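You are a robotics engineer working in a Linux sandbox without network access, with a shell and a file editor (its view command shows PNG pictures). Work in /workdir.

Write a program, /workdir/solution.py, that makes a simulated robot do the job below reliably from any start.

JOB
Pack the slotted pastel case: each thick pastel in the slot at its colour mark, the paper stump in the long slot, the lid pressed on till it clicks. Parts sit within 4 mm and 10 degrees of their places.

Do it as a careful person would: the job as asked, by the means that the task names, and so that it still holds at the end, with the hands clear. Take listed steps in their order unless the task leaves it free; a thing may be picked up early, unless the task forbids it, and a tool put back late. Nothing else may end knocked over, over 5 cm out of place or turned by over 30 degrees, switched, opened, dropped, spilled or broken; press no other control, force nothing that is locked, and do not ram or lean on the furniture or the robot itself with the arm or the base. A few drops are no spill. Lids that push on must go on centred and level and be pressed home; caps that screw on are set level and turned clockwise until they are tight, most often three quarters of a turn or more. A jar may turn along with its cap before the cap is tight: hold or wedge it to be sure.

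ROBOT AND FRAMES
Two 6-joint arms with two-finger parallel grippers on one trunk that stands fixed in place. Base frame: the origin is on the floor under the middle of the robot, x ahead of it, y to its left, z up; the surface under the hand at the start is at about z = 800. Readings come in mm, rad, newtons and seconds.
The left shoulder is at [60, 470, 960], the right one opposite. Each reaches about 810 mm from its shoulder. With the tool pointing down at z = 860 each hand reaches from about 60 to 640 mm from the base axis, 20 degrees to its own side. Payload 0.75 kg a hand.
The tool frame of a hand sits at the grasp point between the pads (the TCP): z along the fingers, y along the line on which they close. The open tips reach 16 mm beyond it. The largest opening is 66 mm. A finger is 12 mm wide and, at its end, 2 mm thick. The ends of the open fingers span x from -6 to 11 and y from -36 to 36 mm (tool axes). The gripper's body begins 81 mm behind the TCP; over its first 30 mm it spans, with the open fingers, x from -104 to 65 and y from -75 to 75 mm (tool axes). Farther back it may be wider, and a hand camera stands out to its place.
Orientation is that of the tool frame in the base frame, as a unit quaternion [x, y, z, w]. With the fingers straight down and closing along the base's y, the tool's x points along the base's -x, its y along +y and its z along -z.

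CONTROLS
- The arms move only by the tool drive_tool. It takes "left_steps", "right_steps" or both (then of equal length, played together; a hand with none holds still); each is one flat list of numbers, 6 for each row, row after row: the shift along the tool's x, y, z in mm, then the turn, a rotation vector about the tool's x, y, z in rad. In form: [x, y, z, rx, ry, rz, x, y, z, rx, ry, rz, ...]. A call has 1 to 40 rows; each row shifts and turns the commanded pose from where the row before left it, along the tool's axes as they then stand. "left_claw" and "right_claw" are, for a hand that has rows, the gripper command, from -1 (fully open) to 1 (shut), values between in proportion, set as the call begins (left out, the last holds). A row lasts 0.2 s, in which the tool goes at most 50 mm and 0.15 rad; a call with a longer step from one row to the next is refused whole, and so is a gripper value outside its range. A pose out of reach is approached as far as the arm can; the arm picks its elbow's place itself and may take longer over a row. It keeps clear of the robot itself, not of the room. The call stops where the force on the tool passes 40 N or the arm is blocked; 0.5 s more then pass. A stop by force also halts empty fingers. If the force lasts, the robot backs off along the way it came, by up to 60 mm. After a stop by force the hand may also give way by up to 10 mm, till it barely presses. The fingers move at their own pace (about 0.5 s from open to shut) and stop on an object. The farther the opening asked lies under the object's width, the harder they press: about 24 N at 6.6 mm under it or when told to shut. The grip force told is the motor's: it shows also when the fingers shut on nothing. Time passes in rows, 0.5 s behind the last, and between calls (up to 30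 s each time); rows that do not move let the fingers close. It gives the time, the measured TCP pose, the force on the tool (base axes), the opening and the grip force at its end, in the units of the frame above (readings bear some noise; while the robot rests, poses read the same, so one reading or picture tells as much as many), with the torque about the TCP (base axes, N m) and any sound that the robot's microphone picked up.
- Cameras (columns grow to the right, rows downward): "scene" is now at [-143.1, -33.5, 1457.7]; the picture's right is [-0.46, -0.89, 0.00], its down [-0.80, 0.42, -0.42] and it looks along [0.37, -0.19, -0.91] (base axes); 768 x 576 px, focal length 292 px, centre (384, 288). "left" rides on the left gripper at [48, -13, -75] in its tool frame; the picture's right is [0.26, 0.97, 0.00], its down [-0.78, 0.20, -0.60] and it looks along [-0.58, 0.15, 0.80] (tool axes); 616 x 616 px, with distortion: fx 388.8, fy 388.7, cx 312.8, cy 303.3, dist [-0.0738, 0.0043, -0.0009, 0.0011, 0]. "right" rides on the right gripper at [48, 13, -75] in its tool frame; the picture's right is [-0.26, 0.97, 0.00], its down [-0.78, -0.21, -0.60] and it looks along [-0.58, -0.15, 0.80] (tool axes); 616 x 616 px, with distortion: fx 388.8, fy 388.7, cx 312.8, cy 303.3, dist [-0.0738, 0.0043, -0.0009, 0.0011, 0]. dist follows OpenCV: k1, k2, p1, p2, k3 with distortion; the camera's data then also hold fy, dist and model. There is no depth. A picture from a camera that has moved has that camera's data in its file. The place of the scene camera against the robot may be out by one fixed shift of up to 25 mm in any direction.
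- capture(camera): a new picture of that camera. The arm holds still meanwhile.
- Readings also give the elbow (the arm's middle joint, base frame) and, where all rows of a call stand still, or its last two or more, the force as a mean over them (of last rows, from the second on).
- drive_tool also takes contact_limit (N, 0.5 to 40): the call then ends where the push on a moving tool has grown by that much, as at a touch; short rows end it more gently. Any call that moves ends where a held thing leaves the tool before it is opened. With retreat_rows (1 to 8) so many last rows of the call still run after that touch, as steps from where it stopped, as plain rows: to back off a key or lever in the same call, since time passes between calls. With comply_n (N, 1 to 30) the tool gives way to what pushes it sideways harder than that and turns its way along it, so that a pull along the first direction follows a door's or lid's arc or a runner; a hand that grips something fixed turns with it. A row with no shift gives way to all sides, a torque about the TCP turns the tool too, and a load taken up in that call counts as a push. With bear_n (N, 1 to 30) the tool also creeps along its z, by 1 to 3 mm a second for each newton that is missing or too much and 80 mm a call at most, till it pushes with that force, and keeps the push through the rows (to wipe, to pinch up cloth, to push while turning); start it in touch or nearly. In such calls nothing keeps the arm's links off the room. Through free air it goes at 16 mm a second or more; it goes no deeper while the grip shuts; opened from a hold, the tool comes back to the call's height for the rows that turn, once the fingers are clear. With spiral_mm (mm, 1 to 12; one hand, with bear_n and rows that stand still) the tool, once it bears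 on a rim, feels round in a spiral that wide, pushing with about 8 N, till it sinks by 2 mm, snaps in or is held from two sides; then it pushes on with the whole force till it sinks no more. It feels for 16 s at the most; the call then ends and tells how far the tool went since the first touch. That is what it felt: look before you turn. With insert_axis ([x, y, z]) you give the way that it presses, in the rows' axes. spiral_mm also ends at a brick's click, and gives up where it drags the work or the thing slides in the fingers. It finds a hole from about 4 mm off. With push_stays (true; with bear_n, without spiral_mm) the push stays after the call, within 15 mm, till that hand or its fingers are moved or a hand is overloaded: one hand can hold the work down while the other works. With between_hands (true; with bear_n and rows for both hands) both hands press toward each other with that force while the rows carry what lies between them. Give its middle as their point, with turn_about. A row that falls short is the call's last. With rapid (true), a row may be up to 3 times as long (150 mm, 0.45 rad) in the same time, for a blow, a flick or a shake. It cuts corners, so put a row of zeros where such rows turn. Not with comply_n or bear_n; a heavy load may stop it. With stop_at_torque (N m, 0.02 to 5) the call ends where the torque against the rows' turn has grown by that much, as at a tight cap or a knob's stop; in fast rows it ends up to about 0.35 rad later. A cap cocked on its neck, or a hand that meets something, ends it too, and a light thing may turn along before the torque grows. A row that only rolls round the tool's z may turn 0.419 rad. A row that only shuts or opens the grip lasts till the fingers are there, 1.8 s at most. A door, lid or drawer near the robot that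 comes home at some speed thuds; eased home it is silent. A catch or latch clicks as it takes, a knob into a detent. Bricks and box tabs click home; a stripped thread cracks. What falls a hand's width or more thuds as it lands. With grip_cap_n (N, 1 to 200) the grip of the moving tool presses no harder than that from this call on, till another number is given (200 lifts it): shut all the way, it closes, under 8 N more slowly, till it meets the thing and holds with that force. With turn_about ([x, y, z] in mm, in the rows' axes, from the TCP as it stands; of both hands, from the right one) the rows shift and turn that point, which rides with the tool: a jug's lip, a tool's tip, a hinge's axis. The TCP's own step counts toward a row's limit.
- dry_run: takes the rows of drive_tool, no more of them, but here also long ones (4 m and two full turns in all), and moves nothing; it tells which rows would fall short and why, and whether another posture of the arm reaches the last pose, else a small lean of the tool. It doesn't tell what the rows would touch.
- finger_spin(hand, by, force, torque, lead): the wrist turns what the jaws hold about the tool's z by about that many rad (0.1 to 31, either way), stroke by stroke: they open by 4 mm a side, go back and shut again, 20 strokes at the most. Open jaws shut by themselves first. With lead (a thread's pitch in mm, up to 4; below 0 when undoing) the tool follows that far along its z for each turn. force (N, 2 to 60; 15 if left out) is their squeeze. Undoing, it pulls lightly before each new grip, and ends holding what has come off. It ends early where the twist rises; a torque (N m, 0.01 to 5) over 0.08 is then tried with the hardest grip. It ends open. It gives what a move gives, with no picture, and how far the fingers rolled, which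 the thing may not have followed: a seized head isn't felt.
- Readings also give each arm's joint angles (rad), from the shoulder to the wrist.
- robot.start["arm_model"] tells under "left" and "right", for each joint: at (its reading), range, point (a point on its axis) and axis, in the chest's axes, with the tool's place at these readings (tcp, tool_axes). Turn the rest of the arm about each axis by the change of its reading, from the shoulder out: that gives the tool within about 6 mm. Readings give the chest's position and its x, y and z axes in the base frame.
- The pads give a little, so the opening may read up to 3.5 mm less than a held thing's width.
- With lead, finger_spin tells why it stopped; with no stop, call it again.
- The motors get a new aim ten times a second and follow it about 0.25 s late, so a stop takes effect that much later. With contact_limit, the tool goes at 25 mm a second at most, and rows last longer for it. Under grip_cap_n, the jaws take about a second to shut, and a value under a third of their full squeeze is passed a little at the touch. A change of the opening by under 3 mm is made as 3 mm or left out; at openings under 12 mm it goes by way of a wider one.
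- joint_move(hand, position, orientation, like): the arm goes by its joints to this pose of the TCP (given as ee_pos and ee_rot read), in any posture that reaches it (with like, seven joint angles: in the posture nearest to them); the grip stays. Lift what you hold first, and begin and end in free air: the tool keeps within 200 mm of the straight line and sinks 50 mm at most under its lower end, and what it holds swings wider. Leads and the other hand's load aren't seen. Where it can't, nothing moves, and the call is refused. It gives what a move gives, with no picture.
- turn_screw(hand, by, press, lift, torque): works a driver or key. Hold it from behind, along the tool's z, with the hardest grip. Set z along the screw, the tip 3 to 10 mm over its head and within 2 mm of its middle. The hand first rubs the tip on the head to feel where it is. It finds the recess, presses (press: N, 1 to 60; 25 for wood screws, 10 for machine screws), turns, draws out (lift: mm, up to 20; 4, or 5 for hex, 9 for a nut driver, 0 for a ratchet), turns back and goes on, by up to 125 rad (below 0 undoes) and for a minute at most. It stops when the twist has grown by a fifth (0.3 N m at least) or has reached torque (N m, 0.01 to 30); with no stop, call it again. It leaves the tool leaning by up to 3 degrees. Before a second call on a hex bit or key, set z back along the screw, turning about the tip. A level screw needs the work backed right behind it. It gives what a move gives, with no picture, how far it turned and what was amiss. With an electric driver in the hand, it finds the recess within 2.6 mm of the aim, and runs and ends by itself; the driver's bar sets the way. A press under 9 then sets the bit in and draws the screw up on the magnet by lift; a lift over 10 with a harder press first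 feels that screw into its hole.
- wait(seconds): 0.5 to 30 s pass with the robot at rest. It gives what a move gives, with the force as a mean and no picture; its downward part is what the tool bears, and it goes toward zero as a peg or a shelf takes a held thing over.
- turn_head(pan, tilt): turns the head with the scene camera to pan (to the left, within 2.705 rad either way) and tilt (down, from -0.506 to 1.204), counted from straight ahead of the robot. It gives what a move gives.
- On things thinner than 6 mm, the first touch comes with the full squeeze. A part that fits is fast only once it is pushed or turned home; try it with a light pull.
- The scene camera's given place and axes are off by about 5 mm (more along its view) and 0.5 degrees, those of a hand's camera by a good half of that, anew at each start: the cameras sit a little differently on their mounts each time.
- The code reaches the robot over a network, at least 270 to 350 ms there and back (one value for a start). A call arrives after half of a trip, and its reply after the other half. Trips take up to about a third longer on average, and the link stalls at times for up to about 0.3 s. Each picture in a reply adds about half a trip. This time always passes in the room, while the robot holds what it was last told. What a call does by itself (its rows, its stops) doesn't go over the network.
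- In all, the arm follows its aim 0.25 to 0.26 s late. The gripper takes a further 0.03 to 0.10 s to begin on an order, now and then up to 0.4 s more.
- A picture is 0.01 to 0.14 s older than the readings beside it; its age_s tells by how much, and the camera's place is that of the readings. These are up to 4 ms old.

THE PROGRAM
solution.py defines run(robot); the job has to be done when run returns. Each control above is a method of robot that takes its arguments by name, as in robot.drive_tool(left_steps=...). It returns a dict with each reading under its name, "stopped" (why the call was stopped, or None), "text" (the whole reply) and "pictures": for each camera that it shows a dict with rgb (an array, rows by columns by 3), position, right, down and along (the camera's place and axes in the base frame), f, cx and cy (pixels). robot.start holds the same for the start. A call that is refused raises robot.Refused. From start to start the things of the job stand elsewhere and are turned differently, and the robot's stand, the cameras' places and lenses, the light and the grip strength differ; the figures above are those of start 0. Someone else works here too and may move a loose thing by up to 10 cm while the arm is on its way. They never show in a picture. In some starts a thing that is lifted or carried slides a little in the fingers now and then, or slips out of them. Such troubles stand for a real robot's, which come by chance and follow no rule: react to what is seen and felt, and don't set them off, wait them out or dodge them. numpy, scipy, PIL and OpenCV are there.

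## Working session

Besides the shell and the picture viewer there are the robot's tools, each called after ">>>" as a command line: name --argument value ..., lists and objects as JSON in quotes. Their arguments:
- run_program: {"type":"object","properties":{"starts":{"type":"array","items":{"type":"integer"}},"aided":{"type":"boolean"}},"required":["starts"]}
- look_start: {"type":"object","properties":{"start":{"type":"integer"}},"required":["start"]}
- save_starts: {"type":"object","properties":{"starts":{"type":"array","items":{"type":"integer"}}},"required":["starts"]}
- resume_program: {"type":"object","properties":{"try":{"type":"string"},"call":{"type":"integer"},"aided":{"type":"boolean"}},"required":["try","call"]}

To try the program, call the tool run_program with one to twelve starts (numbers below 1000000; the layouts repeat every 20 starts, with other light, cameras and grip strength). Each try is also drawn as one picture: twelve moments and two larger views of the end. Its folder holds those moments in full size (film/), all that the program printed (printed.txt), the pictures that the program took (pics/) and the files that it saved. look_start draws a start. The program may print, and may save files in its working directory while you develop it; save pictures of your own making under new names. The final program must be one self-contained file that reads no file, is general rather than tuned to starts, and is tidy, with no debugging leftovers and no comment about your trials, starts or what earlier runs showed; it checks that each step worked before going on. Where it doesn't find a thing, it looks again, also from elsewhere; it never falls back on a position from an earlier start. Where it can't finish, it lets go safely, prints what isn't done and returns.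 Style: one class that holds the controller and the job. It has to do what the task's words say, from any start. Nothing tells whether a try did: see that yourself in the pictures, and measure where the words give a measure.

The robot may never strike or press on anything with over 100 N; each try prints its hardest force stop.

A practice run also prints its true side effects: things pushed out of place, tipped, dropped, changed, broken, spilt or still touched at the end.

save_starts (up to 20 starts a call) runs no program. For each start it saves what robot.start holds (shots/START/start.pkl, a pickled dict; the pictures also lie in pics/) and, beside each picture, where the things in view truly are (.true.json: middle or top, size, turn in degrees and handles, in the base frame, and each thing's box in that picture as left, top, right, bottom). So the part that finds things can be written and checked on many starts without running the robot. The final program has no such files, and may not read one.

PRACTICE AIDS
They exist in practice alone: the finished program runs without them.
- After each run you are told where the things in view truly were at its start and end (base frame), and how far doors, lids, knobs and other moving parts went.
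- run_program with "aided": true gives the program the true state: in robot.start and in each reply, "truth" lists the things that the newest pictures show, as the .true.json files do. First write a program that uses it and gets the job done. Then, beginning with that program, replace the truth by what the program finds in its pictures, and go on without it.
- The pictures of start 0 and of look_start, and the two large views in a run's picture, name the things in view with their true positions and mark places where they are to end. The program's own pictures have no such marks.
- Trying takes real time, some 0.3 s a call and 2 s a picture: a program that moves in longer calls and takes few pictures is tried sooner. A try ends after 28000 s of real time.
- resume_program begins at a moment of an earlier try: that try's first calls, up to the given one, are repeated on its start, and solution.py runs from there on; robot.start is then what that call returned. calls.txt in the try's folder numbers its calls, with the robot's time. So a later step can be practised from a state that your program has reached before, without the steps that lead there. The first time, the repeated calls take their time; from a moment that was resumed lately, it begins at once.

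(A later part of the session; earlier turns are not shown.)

```bash
cd /workdir && cat src/c_stock.py src/d_rods.py
```

```text
    # ------------------------------------------------------------ finding the rods

    def over(self, name, points, half, middle=0.0, margin=0.0):
        """Which points lie over a rectangle on a thing."""
        local = apply(invert(self.frame(name)), points)
        return (abs(local[..., 0] - middle) < half[0] + margin) & (abs(local[..., 1]) < half[1] + margin)

    def lay(self, rod, centre, axis):
        """Note where a rod lies and on what, so that it follows when that is found to have moved.

        The height of one that lies in a groove or wholly on the table is known better than it is seen.
        """
        ends = centre + np.outer((-1, 0, 1), rod.half * axis)
        under = {name: self.over(name, ends, BOARD_HALF if name == "board" else CASE_HALF) for name in EDGES}
        in_groove = under["board"][1] and abs(axis @ self.frame("board")[:3, 1]) > 0.985
        if in_groove or not np.any(list(under.values())):
            centre, axis = np.r_[centre[:2], self.table + (GROOVE_Z if in_groove else RADIUS)], unit(axis * [1, 1, 0])
        rod.centre, rod.axis, rod.support = centre, axis, next((name for name in under if under[name][1]), None)
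        if rod.support:
            local = invert(self.frame(rod.support))
            rod.local_centre, rod.local_axis = apply(local, centre), local[:3, :3] @ axis

    def berth(self, place, half=PASTEL_HALF):
        """A rod as it would lie in a slot or groove."""
        frame = self.frame(place[0])
        return SimpleNamespace(centre=apply(frame, place[1]), axis=frame[:3, 1], half=half)

    def vacant(self, place, rod):
        berth = self.berth(place, rod.half)
        return all(rod_distance(berth, other) > 2 * RADIUS + 2 for other in self.rods if other is not rod)

    def tone(self, views, rod):
        """A rod's colour against the board or the foam near it, which share its light; None if no rod shows."""
        points = np.vstack([apply(self.frame("board"), BOARD_SAMPLES), apply(self.frame("case"), FOAM_SAMPLES)])
        known = np.repeat([(0, 0, 0), FOAM_TONE], [len(BOARD_SAMPLES), len(FOAM_SAMPLES)], 0)
        order, found = np.argsort(np.linalg.norm(points - rod.centre, axis=1)), []
        for view in views:
            pixels, face = project(view.picture, apply(invert(view.camera), points))[None], rod_tone(view, rod)
            nearest = order[sample(view.clear, pixels)[0, order] > 0.99][:120]
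            if face is not None and len(nearest) > 20:
                found.append(face - (sample(view.tones, pixels)[0] - known)[nearest].mean(0)[[0, 1, 2, 0]])
        if not found or (self.over("case", rod.centre, CASE_HALF) and like_foam(np.mean(found, 0))):
            return None
        return np.mean(found, 0)

    def gaze(self, hand, target, distance, yaw=0.0, roll=0.0):
        self.travel(hand, self.viewpoint(hand, target, distance, -0.1, yaw, roll, ahead=-0.35), opening=FULL_OPENING)
        return self.look(hand, "board", "case")

    def spots_near(self, middle, step, with_case):
        """Where the middle of a rod may be that lies near a point."""
        spots = np.array(list(product(np.arange(-165, 166, step), np.arange(-215, 216, step), [0.0]))) + middle * [1, 1, 0]
        on_case = self.over("case", spots, CASE_HALF, margin=3)
        levels = [GROOVE_Z * self.over("board", spots, BOARD_HALF), (FOAM_Z + 6) * on_case,
                  (LID_Z + RADIUS) * self.over("lid", spots, CASE_HALF)]
        return (spots + np.outer(self.table + np.maximum(np.max(levels, 0), RADIUS), Z))[with_case | ~on_case]

    def fit_lying(self, views, half, centre, axis, count=400):
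        """The rod that lies near a guess; on the case it may be at any height and slant."""
        height = 4.0 if self.over("case", centre, CASE_HALF) else 1.5 if len(views) > 1 else 0.7
        return fit_rod(sights_of(views), half, centre, axis, (3, 2, height, 2.4 / half, 0.7 * height / half), count)

    def judge(self, views, rod):
        """Note the colour of something seen, and what its place says against its being one of the rods."""
        x, _, z = apply(invert(self.frame("case")), rod.centre)
        over_slot = abs((x + 18) % 36 - 18) < 4.5
        sunk = self.over("case", rod.centre, CASE_INNER) and z < (SEAT_Z if over_slot else FOAM_Z + RADIUS) - 4
        rod.tone = None if sunk else self.tone(views, rod)
        rod.stray = max(rod.centre[0] - max(self.frame(name)[0, 3] for name in ("board", "case")) - 125, 0)
        rod.misses = sum(np.linalg.norm(rod.centre - spot) < 10 for spot in self.misses)

    def pick_out(self, views, middle, with_case, names):
        """Everything in some views that looks like one of the named rods."""
        seen = []
        for half, step, count in ((PASTEL_HALF, 3, 50), (STUMP_HALF, 4, 8)):
            if half in map(half_length, names):
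                guesses = scan_rods(sights_of(views), half, self.spots_near(middle, step, with_case), count)
                seen += [self.fit_lying(views, half, *guess, 150) for guess in guesses]
        for view in views:
            hide_rods(view, [rod for rod in seen if rod.likeness > SURE])
        for rod in seen:
            self.judge(views, rod)
        return seen

    def survey(self, hand, middle, yaw):
        """Views of the table round a point."""
        self.park(OTHER[hand])
        stations = ((-75, -100), (25, -100), (110, -100), (110, 80), (25, 80), (-75, 80))
        return [self.gaze(hand, middle + [x, y * SIDE[hand], 10], 250, yaw) for x, y in stations]

    def close_views(self, hand, point):
        self.park(OTHER[hand])
        return [self.gaze(hand, point, 160, yaw, roll) for yaw, roll in ((-0.3, 0.4), (0.0, 0.0), (0.3, -0.4))]

    def examine(self, rod):
        """Take a closer look at something that may be a rod."""
        views = self.close_views("left" if rod.centre[1] > -40 else "right", rod.centre)
        vars(rod).update(vars(self.fit_lying(views, rod.half, rod.centre, rod.axis)), examined=True)
        self.judge(views, rod)

    def in_slot(self, views, name):
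        """Whether some views show the named rod at its slot, and whether it lies down in it."""
        berth = self.berth(SLOTS[name], half_length(name))
        rod = fit_rod(sights_of(views), berth.half, berth.centre, berth.axis, (2.5, 1.5, 2, 1 / berth.half, 2 / berth.half))
        rod.tone, frame = self.tone(views, rod), frame_along(berth.axis)
        (along, across, up), (_, slant, tilt) = (rod.centre - berth.centre) @ frame, rod.half * rod.axis @ frame
        there = merit(rod, name) > -2
        return there, there and max(abs(along) / 4.5, abs(across) / 4, abs(slant) / 4, abs(up) / 5, (up + abs(tilt)) / 4.5) < 1

    def check_slot(self, hand, views, name, expected):
        """Whether the named rod lies in its slot; in doubt, by some closer looks."""
        there, down = self.in_slot(views, name)
        if down or not (there or expected):
            return down
        return self.in_slot(self.close_views(hand, self.berth(SLOTS[name]).centre), name)[1]

    def note_packed(self, name):
        rod = self.berth(SLOTS[name], half_length(name))
        rod.name, rod.packed = name, True
        self.lay(rod, rod.centre, rod.axis)
        self.rods = [other for other in self.rods if other.name != name] + [rod]

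    def packed(self):
        return [rod.name for rod in self.rods if rod.packed]

    def inspect(self, yaw=0.0):
        """Keep as known only the rods that are seen to lie in their slots."""
        self.confirm("right", "case")
        middle = self.frame("case")[:3, 3]
        views = [self.gaze("right", middle + [x, y, 10], 200, yaw) for x, y in ((-20, -70), (50, -70), (50, 70), (-20, 70))]
        names = [name for name in NAMES if self.check_slot("right", views, name, name in self.packed())]
        self.rods = []
        for name in names:
            self.note_packed(name)

    def take_stock(self, yaw):
        """Find all the rods anew: those in the case, then the rest, searching ever more widely."""
        if self.rods:
            self.inspect(yaw)
        settled, seen, names = self.rods, [], [name for name in NAMES if name not in self.packed()]
        for hand, name, aside in (("left", "board", 0), ("right", "case", 0), ("left", "board", 150), ("right", "lid", 0)):
            if not names:
                return
            self.confirm(hand, name)
            middle = self.frame(name)[:3, 3] + aside * Y
            seen += self.pick_out(self.survey(hand, middle, yaw), middle, name == "case", names)
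            for _ in range(8):
                chosen = name_rods(seen, names, settled)
                doubtful = [rod for rod in chosen if not rod.examined and not convincing(rod)]
                if not doubtful:
                    break
                self.examine(doubtful[0])
            self.rods = settled + chosen
            for rod in chosen:
                self.lay(rod, rod.centre, rod.axis)
            if len(chosen) == len(names) and all(map(convincing, chosen)):
                return

    # ------------------------------------------------------------ planning grips

    def heights(self, points, but=None, margin=1.2):
        """How high the known things, save one rod, stand under some points."""
        def over(name, half, middle=0.0):
            return self.over(name, points, half, middle, margin)

        levels = [RIB_Z * over("board", BOARD_HALF), FOAM_Z * over("case", CASE_HALF),
                  LIP_Z * (over("case", LIP_HALF) & ~self.over("case", points, CASE_INNER, margin=-margin)),
                  LABEL_Z * over("case", (np.ptp(LABEL_X) / 2, LABEL_HALF), np.mean(LABEL_X)),
                  LID_Z * over("lid", CASE_HALF), HANDLE_Z * over("lid", HANDLE_HALF)]
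        for rod in self.rods:
            if rod is not but:
                along, across, _ = ((points - rod.centre) @ frame_along(unit(rod.axis * [1, 1, 0]))).T
                bulge = np.sqrt(np.maximum((RADIUS + margin) ** 2 - across ** 2, 0))
                top = rod.centre[2] - self.table + along * rod.axis[2] + bulge
                levels.append(top * (abs(along) < rod.half + margin) * (bulge > 0))
        return self.table + np.max(levels, 0)

    def clearance(self, tool, opening, but):
        """How far the fingers stay above everything while they close from an opening on a rod."""
        points = apply(tool, np.vstack([finger_points(side, width, (0, 3, 6, 10, 15, 22, 32))
                                        for side in (-1, 1) for width in (opening, opening - 14)]))
        return (points[:, 2] - self.heights(points, but)).min()

    def stance(self, hand, rod, grip, spot, openings, clearance, most_lift):
        """The best way to have a gripped rod at a spot: the tool's pose, raised clear of what lies about."""
        best = None
        for sign, roll in product((1, -1), (0, -0.13, 0.13, -0.26, 0.26, -0.39, 0.39)):
            tool = tool_for(grip, spot.centre, sign * spot.axis, roll)
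            yaw, body = heading(sign * spot.axis), apply(tool, BODY)
            stretch = max(self.stretch(hand, tool), self.stretch(hand, shifted(tool, 30 * Z)))
            if abs(yaw) > 1.9 or stretch > MAX_STRETCH or body[:, 2].min() < self.table + 40:
                continue
            strain = ((roll / 0.2) ** 2 + (yaw / 1.6) ** 4 + (max(stretch - 560, 0) / 25) ** 2
                      + (max(body[:, 0].max() - self.far_limit, 0) / 10) ** 2)
            for opening in openings:
                if best and strain + (openings[0] - opening) / 3 > best.cost:
                    break
                lift = max(0.0, clearance - self.clearance(tool, opening, rod))
                cost = strain + (openings[0] - opening) / 3 + lift / 2 + 8 * max(lift - most_lift, 0)
                if best is None or cost < best.cost:
                    best = SimpleNamespace(cost=cost, tool=shifted(tool, lift * Z), opening=opening, lift=lift)
        return best

    def picking(self, hand, rod, grip):
        return self.stance(hand, rod, grip, rod, (30, 26, 22), PICK_CLEARANCE, 3.5)

    def placing(self, hand, rod, grip, place):
        spot = self.berth(place)
        spot.centre = spot.centre + Z
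        return self.stance(hand, rod, grip, spot, (24,), DROP_CLEARANCE, 9.0)

    def plan(self, rod, place):
        """Which hand takes a rod and which lays it down, and with what grips."""
        offset = PASS_OFFSET if rod.half == PASTEL_HALF else 1.5 * PASS_OFFSET
        picks, drops = [], []
        for hand, shift, pitch in product(HANDS, (0, -offset, offset), np.radians((0, -15, 10, 20, 28, 35, 41))):
            strain, grip = (pitch / 0.4) ** 2 * (1 if pitch > 0 else 4), make_grip(shift, pitch)
            for options, way in ((picks, self.picking(hand, rod, grip)), (drops, self.placing(hand, rod, grip, place))):
                if way:
                    options.append(SimpleNamespace(hand=hand, grip=grip, shift=shift, pitch=pitch, lift=way.lift,
                                                   cost=way.cost + strain))

        def cost(pick, drop):
            if pick.hand == drop.hand:
                same = (pick.shift, pick.pitch) == (drop.shift, drop.pitch)
                return pick.cost + drop.cost + abs(pick.shift) / 10 if same else np.inf
            apart = pick.shift * drop.shift < 0 and (pick.pitch - drop.pitch) * pick.shift <= 0
            return pick.cost + drop.cost + 2.5 if apart else np.inf

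        best = min(product(picks, drops), key=lambda pair: cost(*pair), default=None)
        if best is None or cost(*best) == np.inf:
            raise Setback(f"the {rod.name} rod or its place is out of reach")
        return best

    def meeting(self, grips):
        """Where a rod is to change hands, each leaning to its own side with its wrist well bent."""
        best = None
        for aside, yaw, dip in sorted(product((0, -1, 1), (0, -1, 1), (0, 1, 2)), key=np.linalg.norm):
            cost = np.linalg.norm((aside, yaw, dip))
            if best and cost > best.cost:
                break
            spot, axis = np.array([PASS_X, 70.0 * aside, 0.0]), turn(0.3 * yaw * Z) @ turn(0.25 * dip * Y) @ X
            tools = {hand: tool_for(grip, spot, axis, -SIDE[hand] * PASS_ROLL) for hand, grip in grips.items()}
            rise = self.table + max(PASS_HEIGHT, *(45 - apply(tool, BODY)[:, 2].min() for tool in tools.values()))
            for hand, tool in tools.items():
                rows = self.route(hand, [shifted(tool, rise * Z)], 200)
                cost += (max(0.65 - rows[:, 4].min(), 0) / 0.1) ** 2 + (max(abs(rows[:, 3]).max() - 1.8, 0) / 0.2) ** 2
            if best is None or cost < best.cost:
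                best = SimpleNamespace(cost=cost, spot=spot + rise * Z, axis=axis)
        return best.spot, best.axis

    # ------------------------------------------------------------ seeing a rod close by

    def aim_at(self, hand, rod):
        """Correct the place of a lying rod by a look from just above it; returns how far it was out, if it shows."""
        views, before = [self.look(hand, "board", "case")], rod.centre
        seen = self.fit_lying(views, rod.half, rod.centre, rod.axis)
        tone = self.tone(views, seen)
        if seen.likeness < 0.21 or (tone is not None and wrong_hue(tone, rod.name)):
            return None
        self.lay(rod, seen.centre, seen.axis)
        return np.linalg.norm(rod.centre - before)

    def aim_at_held(self, hand, rod, views):
        """Correct the place of a rod that the other hand holds out, by one more look."""
        views.append(self.look(hand, "board", "case"))
        seen = fit_rod(sights_of(views), rod.half, rod.centre, rod.axis, (2.5, 2.0, 2.0, 1.2 / rod.half, 1.2 / rod.half))
        self.follow(OTHER[hand])
        return seen

    def measure_grip(self, hand, *names):
        """See how the rod sits in the fingers; returns the view."""
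        arm, view = self.arms[hand], self.look(hand, *names)
        seen = fit_held_rod(view, pose(FINGERS_DOWN, 0) @ self.mount(hand), arm.load.half,
                            FINGERS_DOWN @ arm.grip.centre, FINGERS_DOWN @ arm.grip.axis)
        arm.grip = SimpleNamespace(centre=FINGERS_DOWN @ seen.centre, axis=FINGERS_DOWN @ seen.axis)
        self.follow(hand)
        return view

    # ------------------------------------------------------------ handling the rods

    def holding(self, hand):
        return 12 < self.opening(hand) < 20

    def follow(self, hand):
        """Check that a hand still has its rod, and note where that is now."""
        self.place_loads()
        if not self.holding(hand):
            raise Setback(f"the {self.arms[hand].load.name} rod slipped out of the {hand} hand")

    def reach(self, hand, tool, speed=10.0, **options):
        self.move(hand, tool, speed=speed, **options)
        self.settle(hand, tool)

    def close_on(self, hand, rod, seen):
        """Shut the fingers on a rod, which centres it between them."""
        self.set_fingers(hand, 0, grip_cap_n=GRIP_FORCE)
        if not self.holding(hand):
            raise Setback(f"the {hand} hand missed the {rod.name} rod")
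        arm, local = self.arms[hand], invert(self.tool(hand))
        axis = local[:3, :3] @ seen.axis
        arm.load = rod
        arm.grip = SimpleNamespace(centre=apply(local, seen.centre) * [1, 0, 1], axis=unit(axis * [1, 0, 1]) * -np.sign(axis[0]))

    def straddle(self, hand, way):
        """Bring the fingers close round a lying rod, past the ribs beside it, and then as deep as they can go."""
        for rise in (0, 2, 4):
            tool = shifted(way.tool, rise * Z)
            self.reach(hand, tool)
            if way.opening > 24:
                self.set_fingers(hand, 21, grip_cap_n=GRIP_FORCE)
            if self.opening(hand) < 24:
                break
            self.set_fingers(hand, 31)
        self.move(hand, shifted(tool, -SINK * Z))

    def let_go(self, hand, opening):
        """Open the fingers and draw them back; if something hems them in, they first rise a little."""
        for _ in range(3):
            self.set_fingers(hand, opening)
            if self.opening(hand) > opening - 4:
                break
            self.move(hand, backed(self.tool(hand), 2.5))
        self.arms[hand].grip = self.arms[hand].load = None
        self.move(hand, backed(self.tool(hand), HOVER + 5), speed=12)

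    def carry(self, hand, goal):
        self.travel(hand, goal, height=CARRY_HEIGHT, speed=22)
        self.follow(hand)

    def pick(self, hand, rod, grip):
        def approach():
            way = self.picking(hand, rod, grip)
            if not way:
                raise Setback(f"the {rod.name} rod has got out of reach")
            return way

        self.park(OTHER[hand])
        error = np.inf
        for look, back in enumerate((HOVER, 22, 28, 22)):
            self.travel(hand, backed(approach().tool, back), height=CARRY_HEIGHT, opening=46)
            error = self.aim_at(hand, rod) or error
            if look and error < 4:
                break
        if error == np.inf:
            raise Setback(f"the {rod.name} rod is not where it was")
        way = approach()
        self.move(hand, backed(way.tool, 20), opening=way.opening, speed=12)
        self.straddle(hand, way)
        self.misses.append(rod.centre)
        self.close_on(hand, rod, rod)
        self.misses.pop()
        self.move(hand, shifted(way.tool, HOVER * Z), speed=12)
        self.measure_grip(hand)

    def pass_over(self, giver, shift, pitch):
        """Hand a rod to the other hand, low over the table; that takes it on the side of the shift."""
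        taker, arm, views = OTHER[giver], self.arms[giver], []
        rod = arm.load
        spot, axis = self.meeting({giver: arm.grip, taker: make_grip(shift, pitch, PASS_DEPTH)})
        self.carry(giver, tool_for(arm.grip, spot, axis, -SIDE[giver] * PASS_ROLL))
        self.measure_grip(giver, "case")
        shift = (TIP - arm.grip.centre) @ arm.grip.axis + 2 * shift
        if abs(shift) > min(rod.half - 5.5, STUMP_BODY - 5):
            raise Setback(f"the {rod.name} rod has slid too far to be handed over")
        grip, seen = make_grip(shift, pitch, PASS_DEPTH), rod

        def goal():
            return tool_for(grip, seen.centre, seen.axis * np.sign(seen.axis[0]), -SIDE[taker] * PASS_ROLL)

        self.travel(taker, backed(goal(), HOVER + 10), opening=46)
        seen = self.aim_at_held(taker, rod, views)
        self.move(taker, backed(goal(), 20), opening=38, speed=12)
        seen = self.aim_at_held(taker, rod, views)
        self.reach(taker, goal())
        self.close_on(taker, rod, seen)
        self.let_go(giver, 30)
        self.park(giver)

    def line_up(self, hand, place, height):
        """Hold the rod over a place until a look shows it to be there; returns the way to lay it down."""
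        arm, thing, confirmed = self.arms[hand], place[0], False
        way = self.placing(hand, arm.load, arm.grip, place)
        for _ in range(5):
            if not way:
                break
            hover = shifted(way.tool, height * Z)
            self.carry(hand, hover)
            if thing not in self.measure_grip(hand, thing).fits and not confirmed:
                self.confirm(hand, thing)
                confirmed, hover = True, self.tool(hand)
            way = self.placing(hand, arm.load, arm.grip, place)
            if way and np.linalg.norm((way.tool - hover)[:2, 3]) < 6:
                return way
        raise Setback(f"the {arm.load.name} rod could not be brought over its place")

    def put(self, hand, place):
        """Lay the rod that a hand holds in a slot or groove."""
        rod = self.arms[hand].load
        self.park(OTHER[hand])
        self.line_up(hand, place, 25)
        way = self.line_up(hand, place, 12)
        self.settle(hand, shifted(way.tool, 12 * Z), within=1.2)
        self.reach(hand, way.tool, speed=6)
        self.follow(hand)
        self.let_go(hand, way.opening)
        berth = self.berth(place)
        self.lay(rod, berth.centre, berth.axis)

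    def free_grooves(self, rod):
        """The grooves of the board that a rod could be laid in, the nearest first."""
        grooves = [place for place in GROOVES if (place[1][1] == 0) == (rod.name == STUMP) and self.vacant(place, rod)]
        return sorted(grooves, key=lambda place: np.linalg.norm(self.berth(place).centre - rod.centre))

    def end_grips(self, rod):
        """Ways to take a pastel by its ends and lay it in a groove: cost, hand, groove and the two tool poses."""
        for hand, place, shift, pitch in product(HANDS, self.free_grooves(rod)[:3], (0, -2.5, 2.5), np.radians((0, -15, 15, 30))):
            ways = [self.stance(hand, rod, make_grip(shift, pitch), SimpleNamespace(centre=spot.centre, axis=unit(np.cross(Z, spot.axis))),
                                (62,), PICK_CLEARANCE, 3.5) for spot in (rod, self.berth(place))]
            if all(ways) and ways[0].lift < 4:
                yield ways[0].cost + ways[1].cost + abs(shift) / 2 + (pitch / 0.4) ** 2, hand, place, ways[0].tool, ways[1].tool

    def shift_by_ends(self, rod):
        """Move a pastel that leaves the fingers no room beside it into a groove, if it can be had by its ends."""
        best = min(self.end_grips(rod), key=lambda way: way[0], default=None)
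        if best is None:
            return
        _, hand, place, start, end = best
        self.park(OTHER[hand])
        self.travel(hand, backed(start, HOVER), height=CARRY_HEIGHT, opening=62)
        self.look(hand, "board", "case")
        self.reach(hand, start)
        self.set_fingers(hand, 0, grip_cap_n=GRIP_FORCE)
        held = abs(self.opening(hand) - 2 * PASTEL_HALF) < 5
        if held:
            self.move(hand, shifted(start, HOVER * Z), speed=12)
            self.travel(hand, shifted(end, 20 * Z), height=CARRY_HEIGHT, speed=22)
            self.look(hand, "board")
            self.reach(hand, shifted(end, Z), speed=6)
        self.let_go(hand, 58)
        if not held:
            raise Setback(f"the {hand} hand missed the ends of the {rod.name} rod")
        self.lay(rod, self.berth(place).centre, self.berth(place).axis)

    def transfer(self, rod, place):
        """Take a rod to a slot or groove, and check that it lies in its slot."""
        pick, drop = self.plan(rod, place)
        if pick.lift > 4.5 and rod.name != STUMP:
            self.shift_by_ends(rod)
            pick, drop = self.plan(rod, place)
        self.pick(pick.hand, rod, pick.grip)
        if drop.hand != pick.hand:
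            self.pass_over(pick.hand, drop.shift, drop.pitch)
        self.put(drop.hand, place)
        if place[0] == "case":
            self.set_fingers(drop.hand, FULL_OPENING)
            if not self.check_slot(drop.hand, [self.look(drop.hand, "case")], rod.name, expected=True):
                raise Setback(f"the {rod.name} rod does not seem to lie in its slot")
            self.note_packed(rod.name)
```

```bash
cd /workdir && cat src/y_dev.py src/z_run.py src/z_exp.py; cat rp.py; cat t46.py; cat ed.py
```

```text
# ======== development only
import pickle, time, traceback
np.set_printoptions(suppress=True, linewidth=200, precision=1)
def plain(r): return {k:v for k,v in vars(r).items()}
class Dev(PastelPacker):
    def __init__(s, robot):
        s.log=[]; s.events=[]; s.tag=None; s.settles=[]; s.npic=0; s.ncall=0; s.truth={}; s.t0=time.process_time()
        cap=robot.capture; drv=robot.drive_tool
        class R:
            start=robot.start; Refused=robot.Refused
            def capture(_, camera):
                r=cap(camera=camera); s.npic+=1; s.note_truth(r); return r
            def drive_tool(_, **k):
                r=drv(**k); s.note_truth(r); s.ncall+=1
                if r['stopped']: print('!!',s.npic,r['stopped'][:110])
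                if r.get('heard'): s.ev('heard',r['heard'])
                return r
            def __getattr__(_, n): return getattr(robot,n)
        s.note_truth(robot.start)
        super().__init__(R())
    def ev(s,*a): s.events.append(f"[{s.npic} t{s.reading['clock']:.0f}] "+' '.join(str(x) for x in a))
    def note_truth(s,r):
        for t in r.get('truth',[]): s.truth[t['name']]=t
    def look(s,hand,*names):
        import sys
        stack=[]; f=sys._getframe(1)
        while f and f.f_code.co_name!='run': stack.append(f.f_code.co_name); f=f.f_back
        kind=[k for k in ('examine','check_slot','survey','inspect','confirm','locate','aim_at','aim_at_held','measure_grip','measure_lid','case_under_lid','take_lid','transfer') if k in stack]
        kind=[k for k in stack if k in kind][:1]; tag=({'aim_at':'aim','aim_at_held':'pass','measure_grip':'grip','transfer':'seat'}.get(kind[0],kind[0]),) if kind else None
        if tag and tag[0] in('aim','pass','grip','seat'): tag+=(s.now,)
        v=super().look(hand,*names); v.n=s.npic
        s.log.append(dict(n=s.npic,hand=hand,camera=v.camera,tool=v.tool,joints=v.joints,opening=v.opening,state=s.state.copy(),spread=s.spread.copy(),truth=dict(s.truth),clock=s.reading['clock'],names=names,fits=list(v.fits),grips={h:s.arms[h].grip and plain(s.arms[h].grip) for h in HANDS},rods=[plain(r) for r in s.rods],tag=tag,tools={h:s.tool(h) for h in HANDS},widths={h:s.opening(h) for h in HANDS}))
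        return v
    def accept(s,view,name,fit):
        old=s.state[STATE[name]].copy(); super().accept(view,name,fit); d=(s.state[STATE[name]]-old)*[1,1,57.3]
        if s.far_limit<1e9 and abs(d).max()>2: s.ev('moved',name,d,fit.count,fit.shown)
    def transfer(s,rod,place): s.now=rod.name; s.ev('transfer',rod.name,place[0]); super().transfer(rod,place)
    def examine(s,rod):
        a=(rod.name,rod.centre,round(likeness_as(rod,rod.name),2)); super().examine(rod); s.ev('examine',*a,'->',round(likeness_as(rod,a[0]),2),round(merit(rod,a[0]),1),(rod.marks*100).round(),None if rod.tone is None else (rod.tone*100).round())
    def take_stock(s,yaw):
        super().take_stock(yaw); s.ev('stock',len(s.rods),[(r.name,round(float(r.likeness),2),round(float(colour_misfit(r.tone,r.name)),1)) for r in s.rods if not r.packed and (r.likeness<.42 or colour_misfit(r.tone,r.name)>2.5)],len(s.packed()))
    def close_views(s,hand,point): s.cv=point; return super().close_views(hand,point)
    def set_fingers(s,hand,opening,**k):
        super().set_fingers(hand,opening,**k)
        if (opening==0 and not s.holding(hand)) or (opening>0 and abs(s.opening(hand)-opening)>3): s.ev('fingers',hand,opening,s.opening(hand))
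    def shift_by_ends(s,rod): s.ev('by ends',rod.name); super().shift_by_ends(rod)
    def plan(s,rod,place):
        a,b=super().plan(rod,place); s.events[-1]+=f' {a.hand[0]}{b.hand[0]} lift {a.lift:.1f} {b.lift:.1f} pitch {np.degrees(a.pitch):.0f} {np.degrees(b.pitch):.0f}'; return a,b
    def check_slot(s,hand,views,name,expected):
        n=s.npic; r=super().check_slot(hand,views,name,expected)
        if s.npic>n: s.ev('slot doubt',name,r)
        return r
    def aim_at(s,hand,rod):
        d=super().aim_at(hand,rod)
        if d is None or d>3: s.ev('aim',rod.name,d and round(d))
        return d
    def measure_grip(s,hand,*names):
        g=s.arms[hand].grip; v=super().measure_grip(hand,*names); h=s.arms[hand].grip; d=h.centre-g.centre; t=np.degrees(np.cross(g.axis,h.axis)[1])
        if abs(d).max()>3 or abs(t)>6: s.ev('slid',hand,d,round(t))
        return v
    def measure_lid(s):
        g=s.arms['right'].grip; super().measure_lid(); h=s.arms['right'].grip; s.ev('lid',h.centre-g.centre,np.degrees(np.cross(g.axis,h.axis)))
    def press_lid(s):
        z=lambda: apply(s.tool('right'),s.arms['right'].grip.centre)-s.handle('case')[0]
        a=z(); r=super().press_lid(); s.ev('press',a,z(),s.reading['right_wrist_force']); return r
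    def recover(s): s.ev('recover',s.opening('left'),s.opening('right')); super().recover()
    def save(s):
        pickle.dump((s.log,{k:v for k,v in s.robot.start.items() if k!='pictures'},s.settles),open('log.pkl','wb')); open('events.txt','w').write('\n'.join(s.events)+'\n')
        print('cpu',round(time.process_time()-s.t0),'pics',s.npic,'clock',round(s.reading['clock']))
def run(robot):
    p=Dev(robot)
    try: p.do_job()
    except Exception: print(traceback.format_exc()[-500:])
    p.save()
class Off(Dev):
    OFF=[(3.5,0,0),(-5,0,0),(7,0,0),(0,4,0),(0,-6,0),(5,0,0),(-3.5,0,0),(-7,0,0),(0,9,0),(0,0,.2),(6,3,0),(-9,0,0),(6,0,0)]
    def placing(s,hand,rod,grip,place):
        a,b,c=s.OFF[(NAMES.index(rod.name)+s.roll)%13]; spot=s.berth(place); f=frame_along(spot.axis)
        spot.centre=spot.centre+f@[a,b,1.5]; spot.axis=turn(c*Z)@spot.axis
        return s.stance(hand,rod,grip,spot,(24,),DROP_CLEARANCE,9.0)
    def check_slot(s,hand,views,name,expected):
        s.ev('off',name,s.OFF[(NAMES.index(name)+s.roll)%13],s.in_slot(views,name),s.in_slot(s.close_views(hand,s.berth(SLOTS[name]).centre),name)); return True
    def do_job(s):
        s.prepare(); s.take_stock(0.0); s.pack_rods()
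        s.check_slot=lambda *a: True
        s.inspect()
class Lid(Dev):
    off=np.zeros(3)
    def lid_over(s,name,lift):
        c,a=s.handle(name,lift)
        if name=='case': c=c+frame_along(a)@[s.off[0],s.off[1],0]; a=turn(s.off[2]*Z)@a
        return tool_for(s.arms['right'].grip,c,a)
    def do_job(s):
        s.prepare(); s.park('left')
        for k in (7,5,4,3,2,0):
            s.off=k*np.array(s.way); s.ev('offset',k,s.way)
            try: s.close_lid(); s.look('right'); s.ev('closed'); break
            except Setback as e: s.ev(e); s.recover()
            s.look('left'); s.ev({k:(t['centre'],t['yaw']) for k,t in s.truth.items() if 'case' in k})
def run(robot):
    x=[t for t in robot.start['truth'] if 'slotted' in t['name']][0]['centre']; key=min(((388,-211),(338,-163),(462,-161),(356,-194),(365,-163),(488,-161),(402,-106),(487,-195),(372,-154)),key=lambda k:np.hypot(k[0]-x[0],k[1]-x[1]))[0]
    if key in(388,487,372): p=Off(robot); p.roll={388:0,487:4,372:9}[key]
    elif key in(338,488,402): p=Lid(robot); p.way={338:(1,0,0),488:(0,1,0),402:(0,0,.008)}[key]
    else: p=Dev(robot)
    try: p.do_job()
    except Exception: print(traceback.format_exc()[-500:])
    p.save()
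import pickle,json,glob,os,sys,cv2,numpy as np
import solution as S
from solution import *
from mont import mont
def loadpic(f):
    d=json.load(open(f[:-4]+'.json')); d=d.get('camera',d) if isinstance(d.get('camera'),dict) else d
    d['rgb']=cv2.imread(f)[...,::-1].copy(); return d
class Run:
    def __init__(s,name,new=True):
        s.dir=name if os.path.isdir(name) else sorted(glob.glob(f'runs/{name}*'))[-1]
        s.log,st=pickle.load(open(s.dir+('/log2.pkl' if new and os.path.exists(s.dir+'/log2.pkl') else '/log.pkl'),'rb'))[:2]
        st['pictures']={c:loadpic(f) for c in('left','right','scene') for f in glob.glob(f'{s.dir}/pics/000_{c}.png')}
        s.files=[f for f in sorted(glob.glob(s.dir+'/pics/*.png'),key=lambda f:int(os.path.basename(f).split('_')[0])) if not os.path.basename(f).startswith('000')]
        s.p=PastelPacker(SimpleNamespace(start=st)); s.e={e['n']:e for e in s.log}
    def file(s,n): return s.files[n-1]
    def view(s,n,before=False):
        e=s.e[n]; p=s.p
        src=e
        if before:
            i=s.log.index(e) if False else [k for k,x in enumerate(s.log) if x is e][0]
            src=s.log[i-1] if i else None
        if src: p.state,p.spread=src['state'].copy(),src['spread'].copy()
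        v=make_view(loadpic(s.file(n)),None,e['hand']); v.joints=e['joints']; v.opening=e['opening']; v.fits={}; v.n=n
        p.hide_hand(v); p.place_camera(v); v.free=v.clear.copy(); v.near_free=cv2.dilate(v.clear,np.ones((25,25)))
        if not before: v.camera,v.tool=e['camera'],e['tool']
        return v
def canvas(v,k=1):
    im=v.picture['rgb'][...,::-1].copy()
    return cv2.resize(im,None,fx=k,fy=k,interpolation=cv2.INTER_CUBIC) if k!=1 else im
def dots(im,px,col=(0,255,0),k=1):
    for q in px: cv2.circle(im,tuple(np.round((np.clip(q,-999,9999)+.5)*k-.5).astype(int).tolist()),1,col,-1)
def draw_model(im,v,frame,edges,col=(0,255,0),k=1):
    cam=invert(frame)@v.camera
    dots(im,project(v.picture,apply(invert(cam),edges(cam[:3,3]).points)),col,k)
def truth_of(e,name):
    key={'case':'slotted','lid':'lid','stump':'thick paper','board':'board'}.get(name,'thick '+name)
    l=[t for k,t in e['truth'].items() if key in k]; return l[0] if l else None
def link(e,ref):
    b=truth_of(e,ref); x,y,yw=e['state'][STATE[ref]]; yaw=np.radians(b['yaw'])
    if np.cos(yaw-yw)<0: yaw+=np.pi
    return pose(turn(yw*Z),[x,y,e['state'][33]])@invert(pose(turn(yaw*Z),[*b['centre'][:2],800]))
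def true_rod2(e,name,ref):
    M=link(e,ref); t=truth_of(e,name); a=np.radians(t['yaw'])
    return apply(M,t['centre']),M[:3,:3]@[np.cos(a),np.sin(a),0]
NAMES=MARKS[1]+MARKS[-1]+(STUMP,)
def half_of(n): return STUMP_HALF if n==STUMP else PASTEL_HALF
def draw_rod(im,v,cam,c,a,half,col=(0,255,0),k=1):
    P,_=rod_outline(cam[:3,3],c[None],a[None],half); dots(im,project(v.picture,apply(invert(cam),P.reshape(-1,3))),col,k)
np.set_printoptions(precision=1,suppress=True,linewidth=200)
class Replay(PastelPacker):
    """Runs the filter again over the pictures of a try."""
    def __init__(s,name,last=999):
        s.r=r=Run(name,False); s.k=0; s.last=last; s.out=[]
        def capture(camera):
            s.k+=1; return {'pictures':{camera:loadpic(r.file(s.k))}}
        super().__init__(SimpleNamespace(start=r.p.robot.start,capture=capture))
    def travel(s,*a,**k): pass
    def park(s,*a): pass
    def joints(s,hand,read=None): return s.r.e[s.k]['joints']
    def opening(s,hand): e=s.r.e[s.k]; return e['opening'] if hand==e['hand'] else 16
    def tool(s,hand): return s.r.e[s.k]['tools'][hand]
    def look(s,hand,*names):
        assert s.r.e[s.k+1]['hand']==hand
        s.rods=[SimpleNamespace(**dict(x,support=None)) for x in s.r.e[s.k+1]['rods']]
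        before=s.state.copy(); v=super().look(hand,*names); e=v.e=s.r.e[s.k]; v.n=s.k
        v.state=s.state.copy(); v.before=before
        v.jump={}
        for n in v.fits:
            def tip(st,tool): x,y,yaw=st[STATE[n]]; return turn(yaw*Z)@apply(invert(pose(turn(yaw*Z),[x,y,st[33]])),apply(tool,TIP))
            v.jump[n]=tip(s.state,v.tool)-tip(before,s.forward(hand,v.joints+before[STATE[hand]][:6]))
        s.out.append(v if e['tag'] in(('survey',),('inspect',)) else SimpleNamespace(**{k:x for k,x in vars(v).items() if k not in('rgb','channels','tones','clear','free','near_free','picture')})); return v
    def play(s,stop=None):
        done=set()
        for e in s.r.log:
            if e['n']>s.last: break
            s.k=e['n']-1; h=e['hand']
            if e['tag'] or e['names']: s.look(h,*e['names'])
            elif h not in done:
                if s.fit_fingers(s.look(h)): done.add(h)
            else:
                name='board' if h=='left' else 'lid' if abs(e['state'][30])>1 else 'case'
                if name in done: continue
                s.state[STATE[name]]=e['state'][STATE[name]]; v=s.look(h); fit=s.search(v,name)
                if fit and fit.sides>=3: s.accept(v,name,fit); done.add(name)
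        if len(done)<5: print('not found',done)
        return s
def recache(name):
    """Writes log2.pkl: the log with cameras and states from the present filter."""
    s=Replay(name).play(); by={v.n:v for v in s.out}; log=[]
    for e in s.r.log:
        if e['n'] in by: v=by[e['n']]; log.append(dict(e,camera=v.camera,tool=v.tool,state=v.state,fits=list(v.fits)))
    st={k:v for k,v in s.robot.start.items() if k!='pictures'}
    pickle.dump((log,st),open(s.r.dir+'/log2.pkl','wb'))
from rp import *
import sys
from multiprocessing import Pool
cv2.setNumThreads(1)
# in_slot statistics over seat / check_slot / inspect views
def one(name):
    r=Run(name); p=r.p; out=[]
    def test(kind,grp,nm):
        vs=[r.view(n) for n in grp]
        for v in vs: hide_rods(v,[SimpleNamespace(**x) for x in r.e[v.n]['rods']])
        b=p.berth(SLOTS[nm],half_length(nm))
        rod=fit_rod(sights_of(vs),b.half,b.centre,b.axis,(2.5,1.5,2,1/b.half,2/b.half)); rod.name=nm; rod.tone=p.tone(vs,rod)
        f=frame_along(b.axis); err=np.r_[(rod.centre-b.centre)@f,rod.half*(rod.axis@f)[1:]]
        out.append((name,kind,grp[0],nm,err,rod.likeness,merit(rod,nm),-1 if rod.tone is None else colour_misfit(rod.tone,nm),p.in_slot(vs,nm)[1]))
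    L=r.log; i=0; last=None
    while i<len(L):
        e=L[i]; t=e['tag'] and e['tag'][0]
        if t=='seat': last=e['tag'][1]; test('seat',[e['n']],last)
        if t=='check_slot':
            if L[i-1]['tag'][0]=='seat': test('close',[e['n'],e['n']+1,e['n']+2],last)
            i+=2
        if t=='inspect':
            if not any(o[1]=='inspect' and len([x for x in e['rods'] if x['packed']])==13 and o[2]>140 for o in out):
                for x in e['rods']:
                    if x['packed']: test('inspect',list(range(e['n'],e['n']+4)),x['name'])
            i+=3
        i+=1
    return out
if __name__=='__main__':
  with Pool(2) as P: R=sum(P.map(one,sys.argv[1:]),[])
  for kind in('seat','close','inspect'):
    A=[o for o in R if o[1]==kind]; E=np.array([o[4] for o in A])
    print(kind,len(A),'mean',E.mean(0),'sd',E.std(0),'max',abs(E).max(0),'likeness',np.percentile([o[5] for o in A],[0,5,50]).round(2).tolist())
    for o in A:
        if not o[8]: print('   ',o[0][-3:],o[2],o[3],o[4],round(o[5],2),round(o[6],1),round(o[7],1))
def sub(f,a,b):
    f='src/'+f; s=open(f).read(); assert s.count(a)==1,(f,a,s.count(a)); open(f,'w').write(s.replace(a,b))
def between(f,a,b,new):
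    f='src/'+f; s=open(f).read(); i=s.index(a); j=s.index(b,i) if b else len(s); open(f,'w').write(s[:i]+new+s[j:])
```

```bash
cd /workdir && for s in 122 131 132; do echo "== $s"; cut -c1-230 runs/012_start$s/events.txt; done
```

```text
== 122
[17 t58] offset 7 (1, 0, 0)
[19 t65] moved case [67.3  9.8  3.5] 231 239
[23 t85] lid [ 0.6 -0.1 -0.2] [-0.  -0.2  0.1]
[24 t91] lid [ 0.1  0.  -0.1] [-0.  -0.   0.1]
[26 t99] lid [0. 0. 0.] [-0.   0.1 -0. ]
[26 t122] press [-1.7  8.1  1.2] [-0.6 10.3 -4.6] [0.9, 1.7, 3.1]
[26 t122] the lid did not click
[26 t122] recover 66.0 15.5
[27 t144] {'slotted pastel case': ([406.0, -154.0, 810.0], -84.0), 'pastel case lid': ([338.0, -459.0, 821.0], -91.0)}
[27 t144] offset 5 (1, 0, 0)
[33 t167] lid [ 1.1 -0.1 -0.2] [ 0.  -0.3  0.1]
[34 t172] lid [ 0.1  0.  -0.1] [ 0.  -0.   0.1]
[36 t179] lid [ 0. -0.  0.] [-0.  0.  0.]
[36 t201] press [-0.5  5.5  1.2] [-0.1  7.6 -3.9] [0.7, 0.9, 3.1]
[36 t201] the lid did not click
[36 t201] recover 66.0 15.5
[37 t222] {'slotted pastel case': ([406.0, -154.0, 810.0], -84.0), 'pastel case lid': ([338.0, -459.0, 821.0], -91.0)}
[37 t222] offset 4 (1, 0, 0)
[42 t252] the right arm was stopped: stopped in row 6 (right hand): the held thing left the tool; the commanded pose is now the measured one
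[42 t252] recover 66.0 0.0
[43 t261] {'slotted pastel case': ([406.0, -154.0, 810.0], -84.0), 'pastel case lid': ([339.0, -460.0, 821.0], -91.0)}
[43 t261] offset 3 (1, 0, 0)
[49 t285] lid [ 1.1 -0.1 -0.2] [ 0.  -0.3  0. ]
[50 t290] lid [ 0.1  0.1 -0.1] [-0.   0.   0.1]
[52 t301] lid [-0.  -0.   0.1] [ 0. -0. -0.]
[52 t321] press [-0.5  3.   1.1] [-0.2  5.  -3.3] [1.3, 1.6, 4.3]
[52 t321] the lid did not click
[52 t321] recover 66.0 15.5
[53 t342] {'slotted pastel case': ([406.0, -154.0, 810.0], -84.0), 'pastel case lid': ([339.0, -461.0, 821.0], -92.0)}
[53 t342] offset 2 (1, 0, 0)
[59 t366] lid [ 1.2 -0.1 -0.1] [ 0.  -0.1  0.1]
[60 t371] lid [ 0.1  0.  -0.1] [-0.  -0.   0.1]
[62 t378] lid [-0.  -0.   0.1] [-0.  0.  0.]
[62 t401] press [-0.3  3.3  0.9] [-0.1  5.3 -4.4] [0.2, 0.8, 3.6]
[62 t401] the lid did not click
[62 t401] recover 66.0 15.5
[63 t422] {'slotted pastel case': ([406.0, -154.0, 810.0], -84.0), 'pastel case lid': ([340.0, -460.0, 821.0], -91.0)}
[63 t422] offset 0 (1, 0, 0)
[69 t450] lid [ 1.2 -0.1 -0.1] [ 0.  -0.3  0.1]
[70 t455] lid [ 0.1  0.  -0.1] [-0.  -0.   0.1]
[72 t462] lid [-0.   0.   0.1] [-0.  0. -0.]
[72 t476] heard snap
[72 t478] press [0.1 0.  0.6] [ 0.6 -0.2 -1.9] [-6.7, -6.8, 21.0]
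[73 t484] closed
== 131
[17 t60] offset 7 (0, 1, 0)
[23 t83] lid [-0.  -0.2  0.9] [ 0.  -0.3 -0.1]
[24 t88] lid [-0.  -0.   0.1] [-0. -0.  0.]
[26 t95] lid [-0.  -0.   0.1] [ 0. -0. -0.]
[26 t123] press [-6.1  2.2  2.7] [-3.9  4.1 -4.6] [-0.5, -1.2, 2.2]
[26 t123] the lid did not click
[26 t123] recover 66.1 15.6
[27 t144] {'slotted pastel case': ([488.0, -161.0, 810.0], -98.0), 'pastel case lid': ([492.0, -463.0, 821.0], -90.0)}
[27 t144] offset 5 (0, 1, 0)
[33 t177] lid [ 0.6 -0.1  0.6] [-0.  -0.3  0. ]
[34 t182] lid [0.  0.1 0. ] [-0.  -0.   0.1]
[36 t189] lid [ 0.  -0.  -0.1] [-0.   0.1  0. ]
[36 t195] heard snap
[36 t197] press [-3.4  2.1  1.9] [-2.4  1.7 -1.8] [-3.8, -3.5, 18.8]
[37 t202] closed
== 132
[17 t59] offset 7 (0, 0, 0.008)
[21 t73] the lid is not where it was
[21 t73] recover 66.0 66.0
[22 t82] {'slotted pastel case': ([402.0, -106.0, 810.0], 84.0), 'pastel case lid': ([385.0, -489.0, 821.0], -86.0)}
[22 t82] offset 5 (0, 0, 0.008)
[23 t85] moved lid [-46.2 -72.4  -0.1] 125 136
[28 t106] lid [-0.2 -0.3  0.4] [-0.  -0.2 -0. ]
[29 t113] lid [ 0.2  0.  -0. ] [0. 0. 0.]
[31 t122] lid [-0.1  0.   0. ] [-0.   0.  -0.1]
[31 t139] press [1.3 0.5 3.2] [ 5.3  4.6 -1.4] [-1.5, -2.9, 1.3]
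[31 t139] the lid did not click
[31 t139] recover 66.0 15.6
[32 t161] {'slotted pastel case': ([402.0, -106.0, 810.0], 84.0), 'pastel case lid': ([386.0, -490.0, 821.0], -85.0)}
[32 t161] offset 4 (0, 0, 0.008)
[38 t194] lid [ 0.6 -0.3  0.2] [-0.  -0.1 -0. ]
[39 t200] lid [ 0.1  0.  -0. ] [0.  0.1 0.1]
[41 t211] lid [0. 0. 0.] [-0.  -0.  -0.1]
[41 t230] press [-0.6  0.2  3.1] [ 4.   5.6 -2.4] [-1.7, -1.9, 1.2]
[41 t230] the lid did not click
[41 t230] recover 66.0 15.6
[42 t253] {'slotted pastel case': ([402.0, -106.0, 810.0], 84.0), 'pastel case lid': ([388.0, -492.0, 821.0], -85.0)}
[42 t253] offset 3 (0, 0, 0.008)
[48 t279] lid [ 0.6 -0.3  0.5] [-0.  -0.3 -0.1]
[49 t285] lid [ 0.1 -0.  -0. ] [ 0.  0. -0.]
[51 t292] lid [0. 0. 0.] [ 0.   0.  -0.1]
[51 t317] press [0.6 0.5 3.2] [ 5.1  6.4 -2.6] [-2.0, -2.2, 4.4]
[51 t317] the lid did not click
[51 t317] recover 66.0 15.6
[52 t339] {'slotted pastel case': ([402.0, -106.0, 810.0], 84.0), 'pastel case lid': ([388.0, -494.0, 821.0], -86.0)}
[52 t339] offset 2 (0, 0, 0.008)
[58 t363] lid [ 0.6 -0.2  0.6] [ 0.  -0.3  0. ]
[59 t369] lid [0.1 0.  0. ] [-0.   0.   0.1]
[61 t382] lid [-0.   0.1  0. ] [-0.   0.  -0.1]
[61 t397] heard snap
[61 t398] press [-0.9 -0.7 -0. ] [-0.9 -0.3 -2.1] [-5.1, -5.6, 21.7]
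[62 t404] closed
```

```bash
cd /workdir && for s in 120 134 137; do echo "== $s"; grep -E "off|slid|fingers|moved|heard" runs/012_start$s/events.txt | sed 's/np\.//g' | cut -c1-150; cat runs/012_start$s/printed.txt | cut -c1-200; done
```

```text
== 120
[42 t207] off white (3.5, 0, 0) (True_, True_) (True_, True_)
[54 t286] off grey (-5, 0, 0) (True_, True_) (True_, True_)
[66 t371] off teal (7, 0, 0) (True_, True_) (True_, False_)
[75 t430] off blue (0, 4, 0) (True_, True_) (True_, True_)
[87 t522] off purple (0, -6, 0) (True_, True_) (True_, True_)
[96 t578] off black (5, 0, 0) (True_, True_) (True_, True_)
[98 t601] fingers right 21 26.2
[105 t651] off cream (-3.5, 0, 0) (True_, True_) (True_, True_)
[117 t746] off yellow (-7, 0, 0) (True_, False_) (True_, False_)
[119 t772] fingers left 21 26.0
[129 t856] off pink (0, 9, 0) (True_, True_) (True_, True_)
[141 t937] off orange (0, 0, 0.2) (True_, True_) (True_, True_)
[153 t1027] off red (6, 3, 0) (True_, True_) (True_, True_)
[165 t1106] off brown (-9, 0, 0) (True_, False_) (True_, False_)
[177 t1194] off stump (6, 0, 0) (True_, True_) (True_, False_)
cpu 96 pics 182 clock 1207
== 134
[35 t165] slid right [ 3.7  0.4 -0.3] 2
[39 t186] off white (0, -6, 0) (True_, True_) (True_, True_)
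[51 t261] off grey (5, 0, 0) (True_, True_) (True_, True_)
[63 t335] off teal (-3.5, 0, 0) (True_, True_) (True_, True_)
[72 t383] off blue (-7, 0, 0) (True_, False_) (True_, False_)
[84 t467] off purple (0, 9, 0) (True_, True_) (True_, True_)
[93 t522] off black (0, 0, 0.2) (True_, True_) (True_, True_)
[95 t547] fingers left 21 26.1
[96 t566] slid left [-4.  -0.4  1. ] 4
[105 t620] off cream (6, 3, 0) (True_, True_) (True_, False_)
[117 t714] off yellow (-9, 0, 0) (True_, True_) (True_, False_)
[133 t812] off pink (6, 0, 0) (True_, True_) (True_, True_)
[145 t896] off orange (3.5, 0, 0) (True_, True_) (True_, True_)
[157 t977] off red (-5, 0, 0) (True_, True_) (True_, True_)
[169 t1051] off brown (7, 0, 0) (True_, True_) (True_, False_)
[181 t1134] off stump (0, 4, 0) (True_, True_) (True_, True_)
!! 119 stopped in row 2 (left hand): the held thing left the tool; the commanded pose is now the measured one
cpu 100 pics 186 clock 1147
== 137
[39 t176] off white (0, 0, 0.2) (True_, True_) (True_, True_)
[51 t260] off grey (6, 3, 0) (True_, True_) (True_, True_)
[59 t328] slid right [3.  0.2 0.2] 0
[63 t354] off teal (-9, 0, 0) (True_, True_) (True_, True_)
[72 t409] off blue (6, 0, 0) (True_, True_) (True_, False_)
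[84 t498] off purple (3.5, 0, 0) (True_, True_) (True_, True_)
[96 t591] off black (-5, 0, 0) (True_, True_) (True_, True_)
[105 t644] off cream (7, 0, 0) (True_, True_) (True_, False_)
[117 t732] off yellow (0, 4, 0) (True_, True_) (True_, True_)
[129 t828] off pink (0, -6, 0) (True_, True_) (True_, False_)
[141 t910] off orange (5, 0, 0) (True_, False_) (True_, False_)
[153 t993] off red (-3.5, 0, 0) (True_, True_) (True_, True_)
[165 t1086] off brown (-7, 0, 0) (True_, False_) (True_, False_)
[177 t1175] off stump (0, 9, 0) (True_, True_) (True_, True_)
cpu 96 pics 182 clock 1189
```

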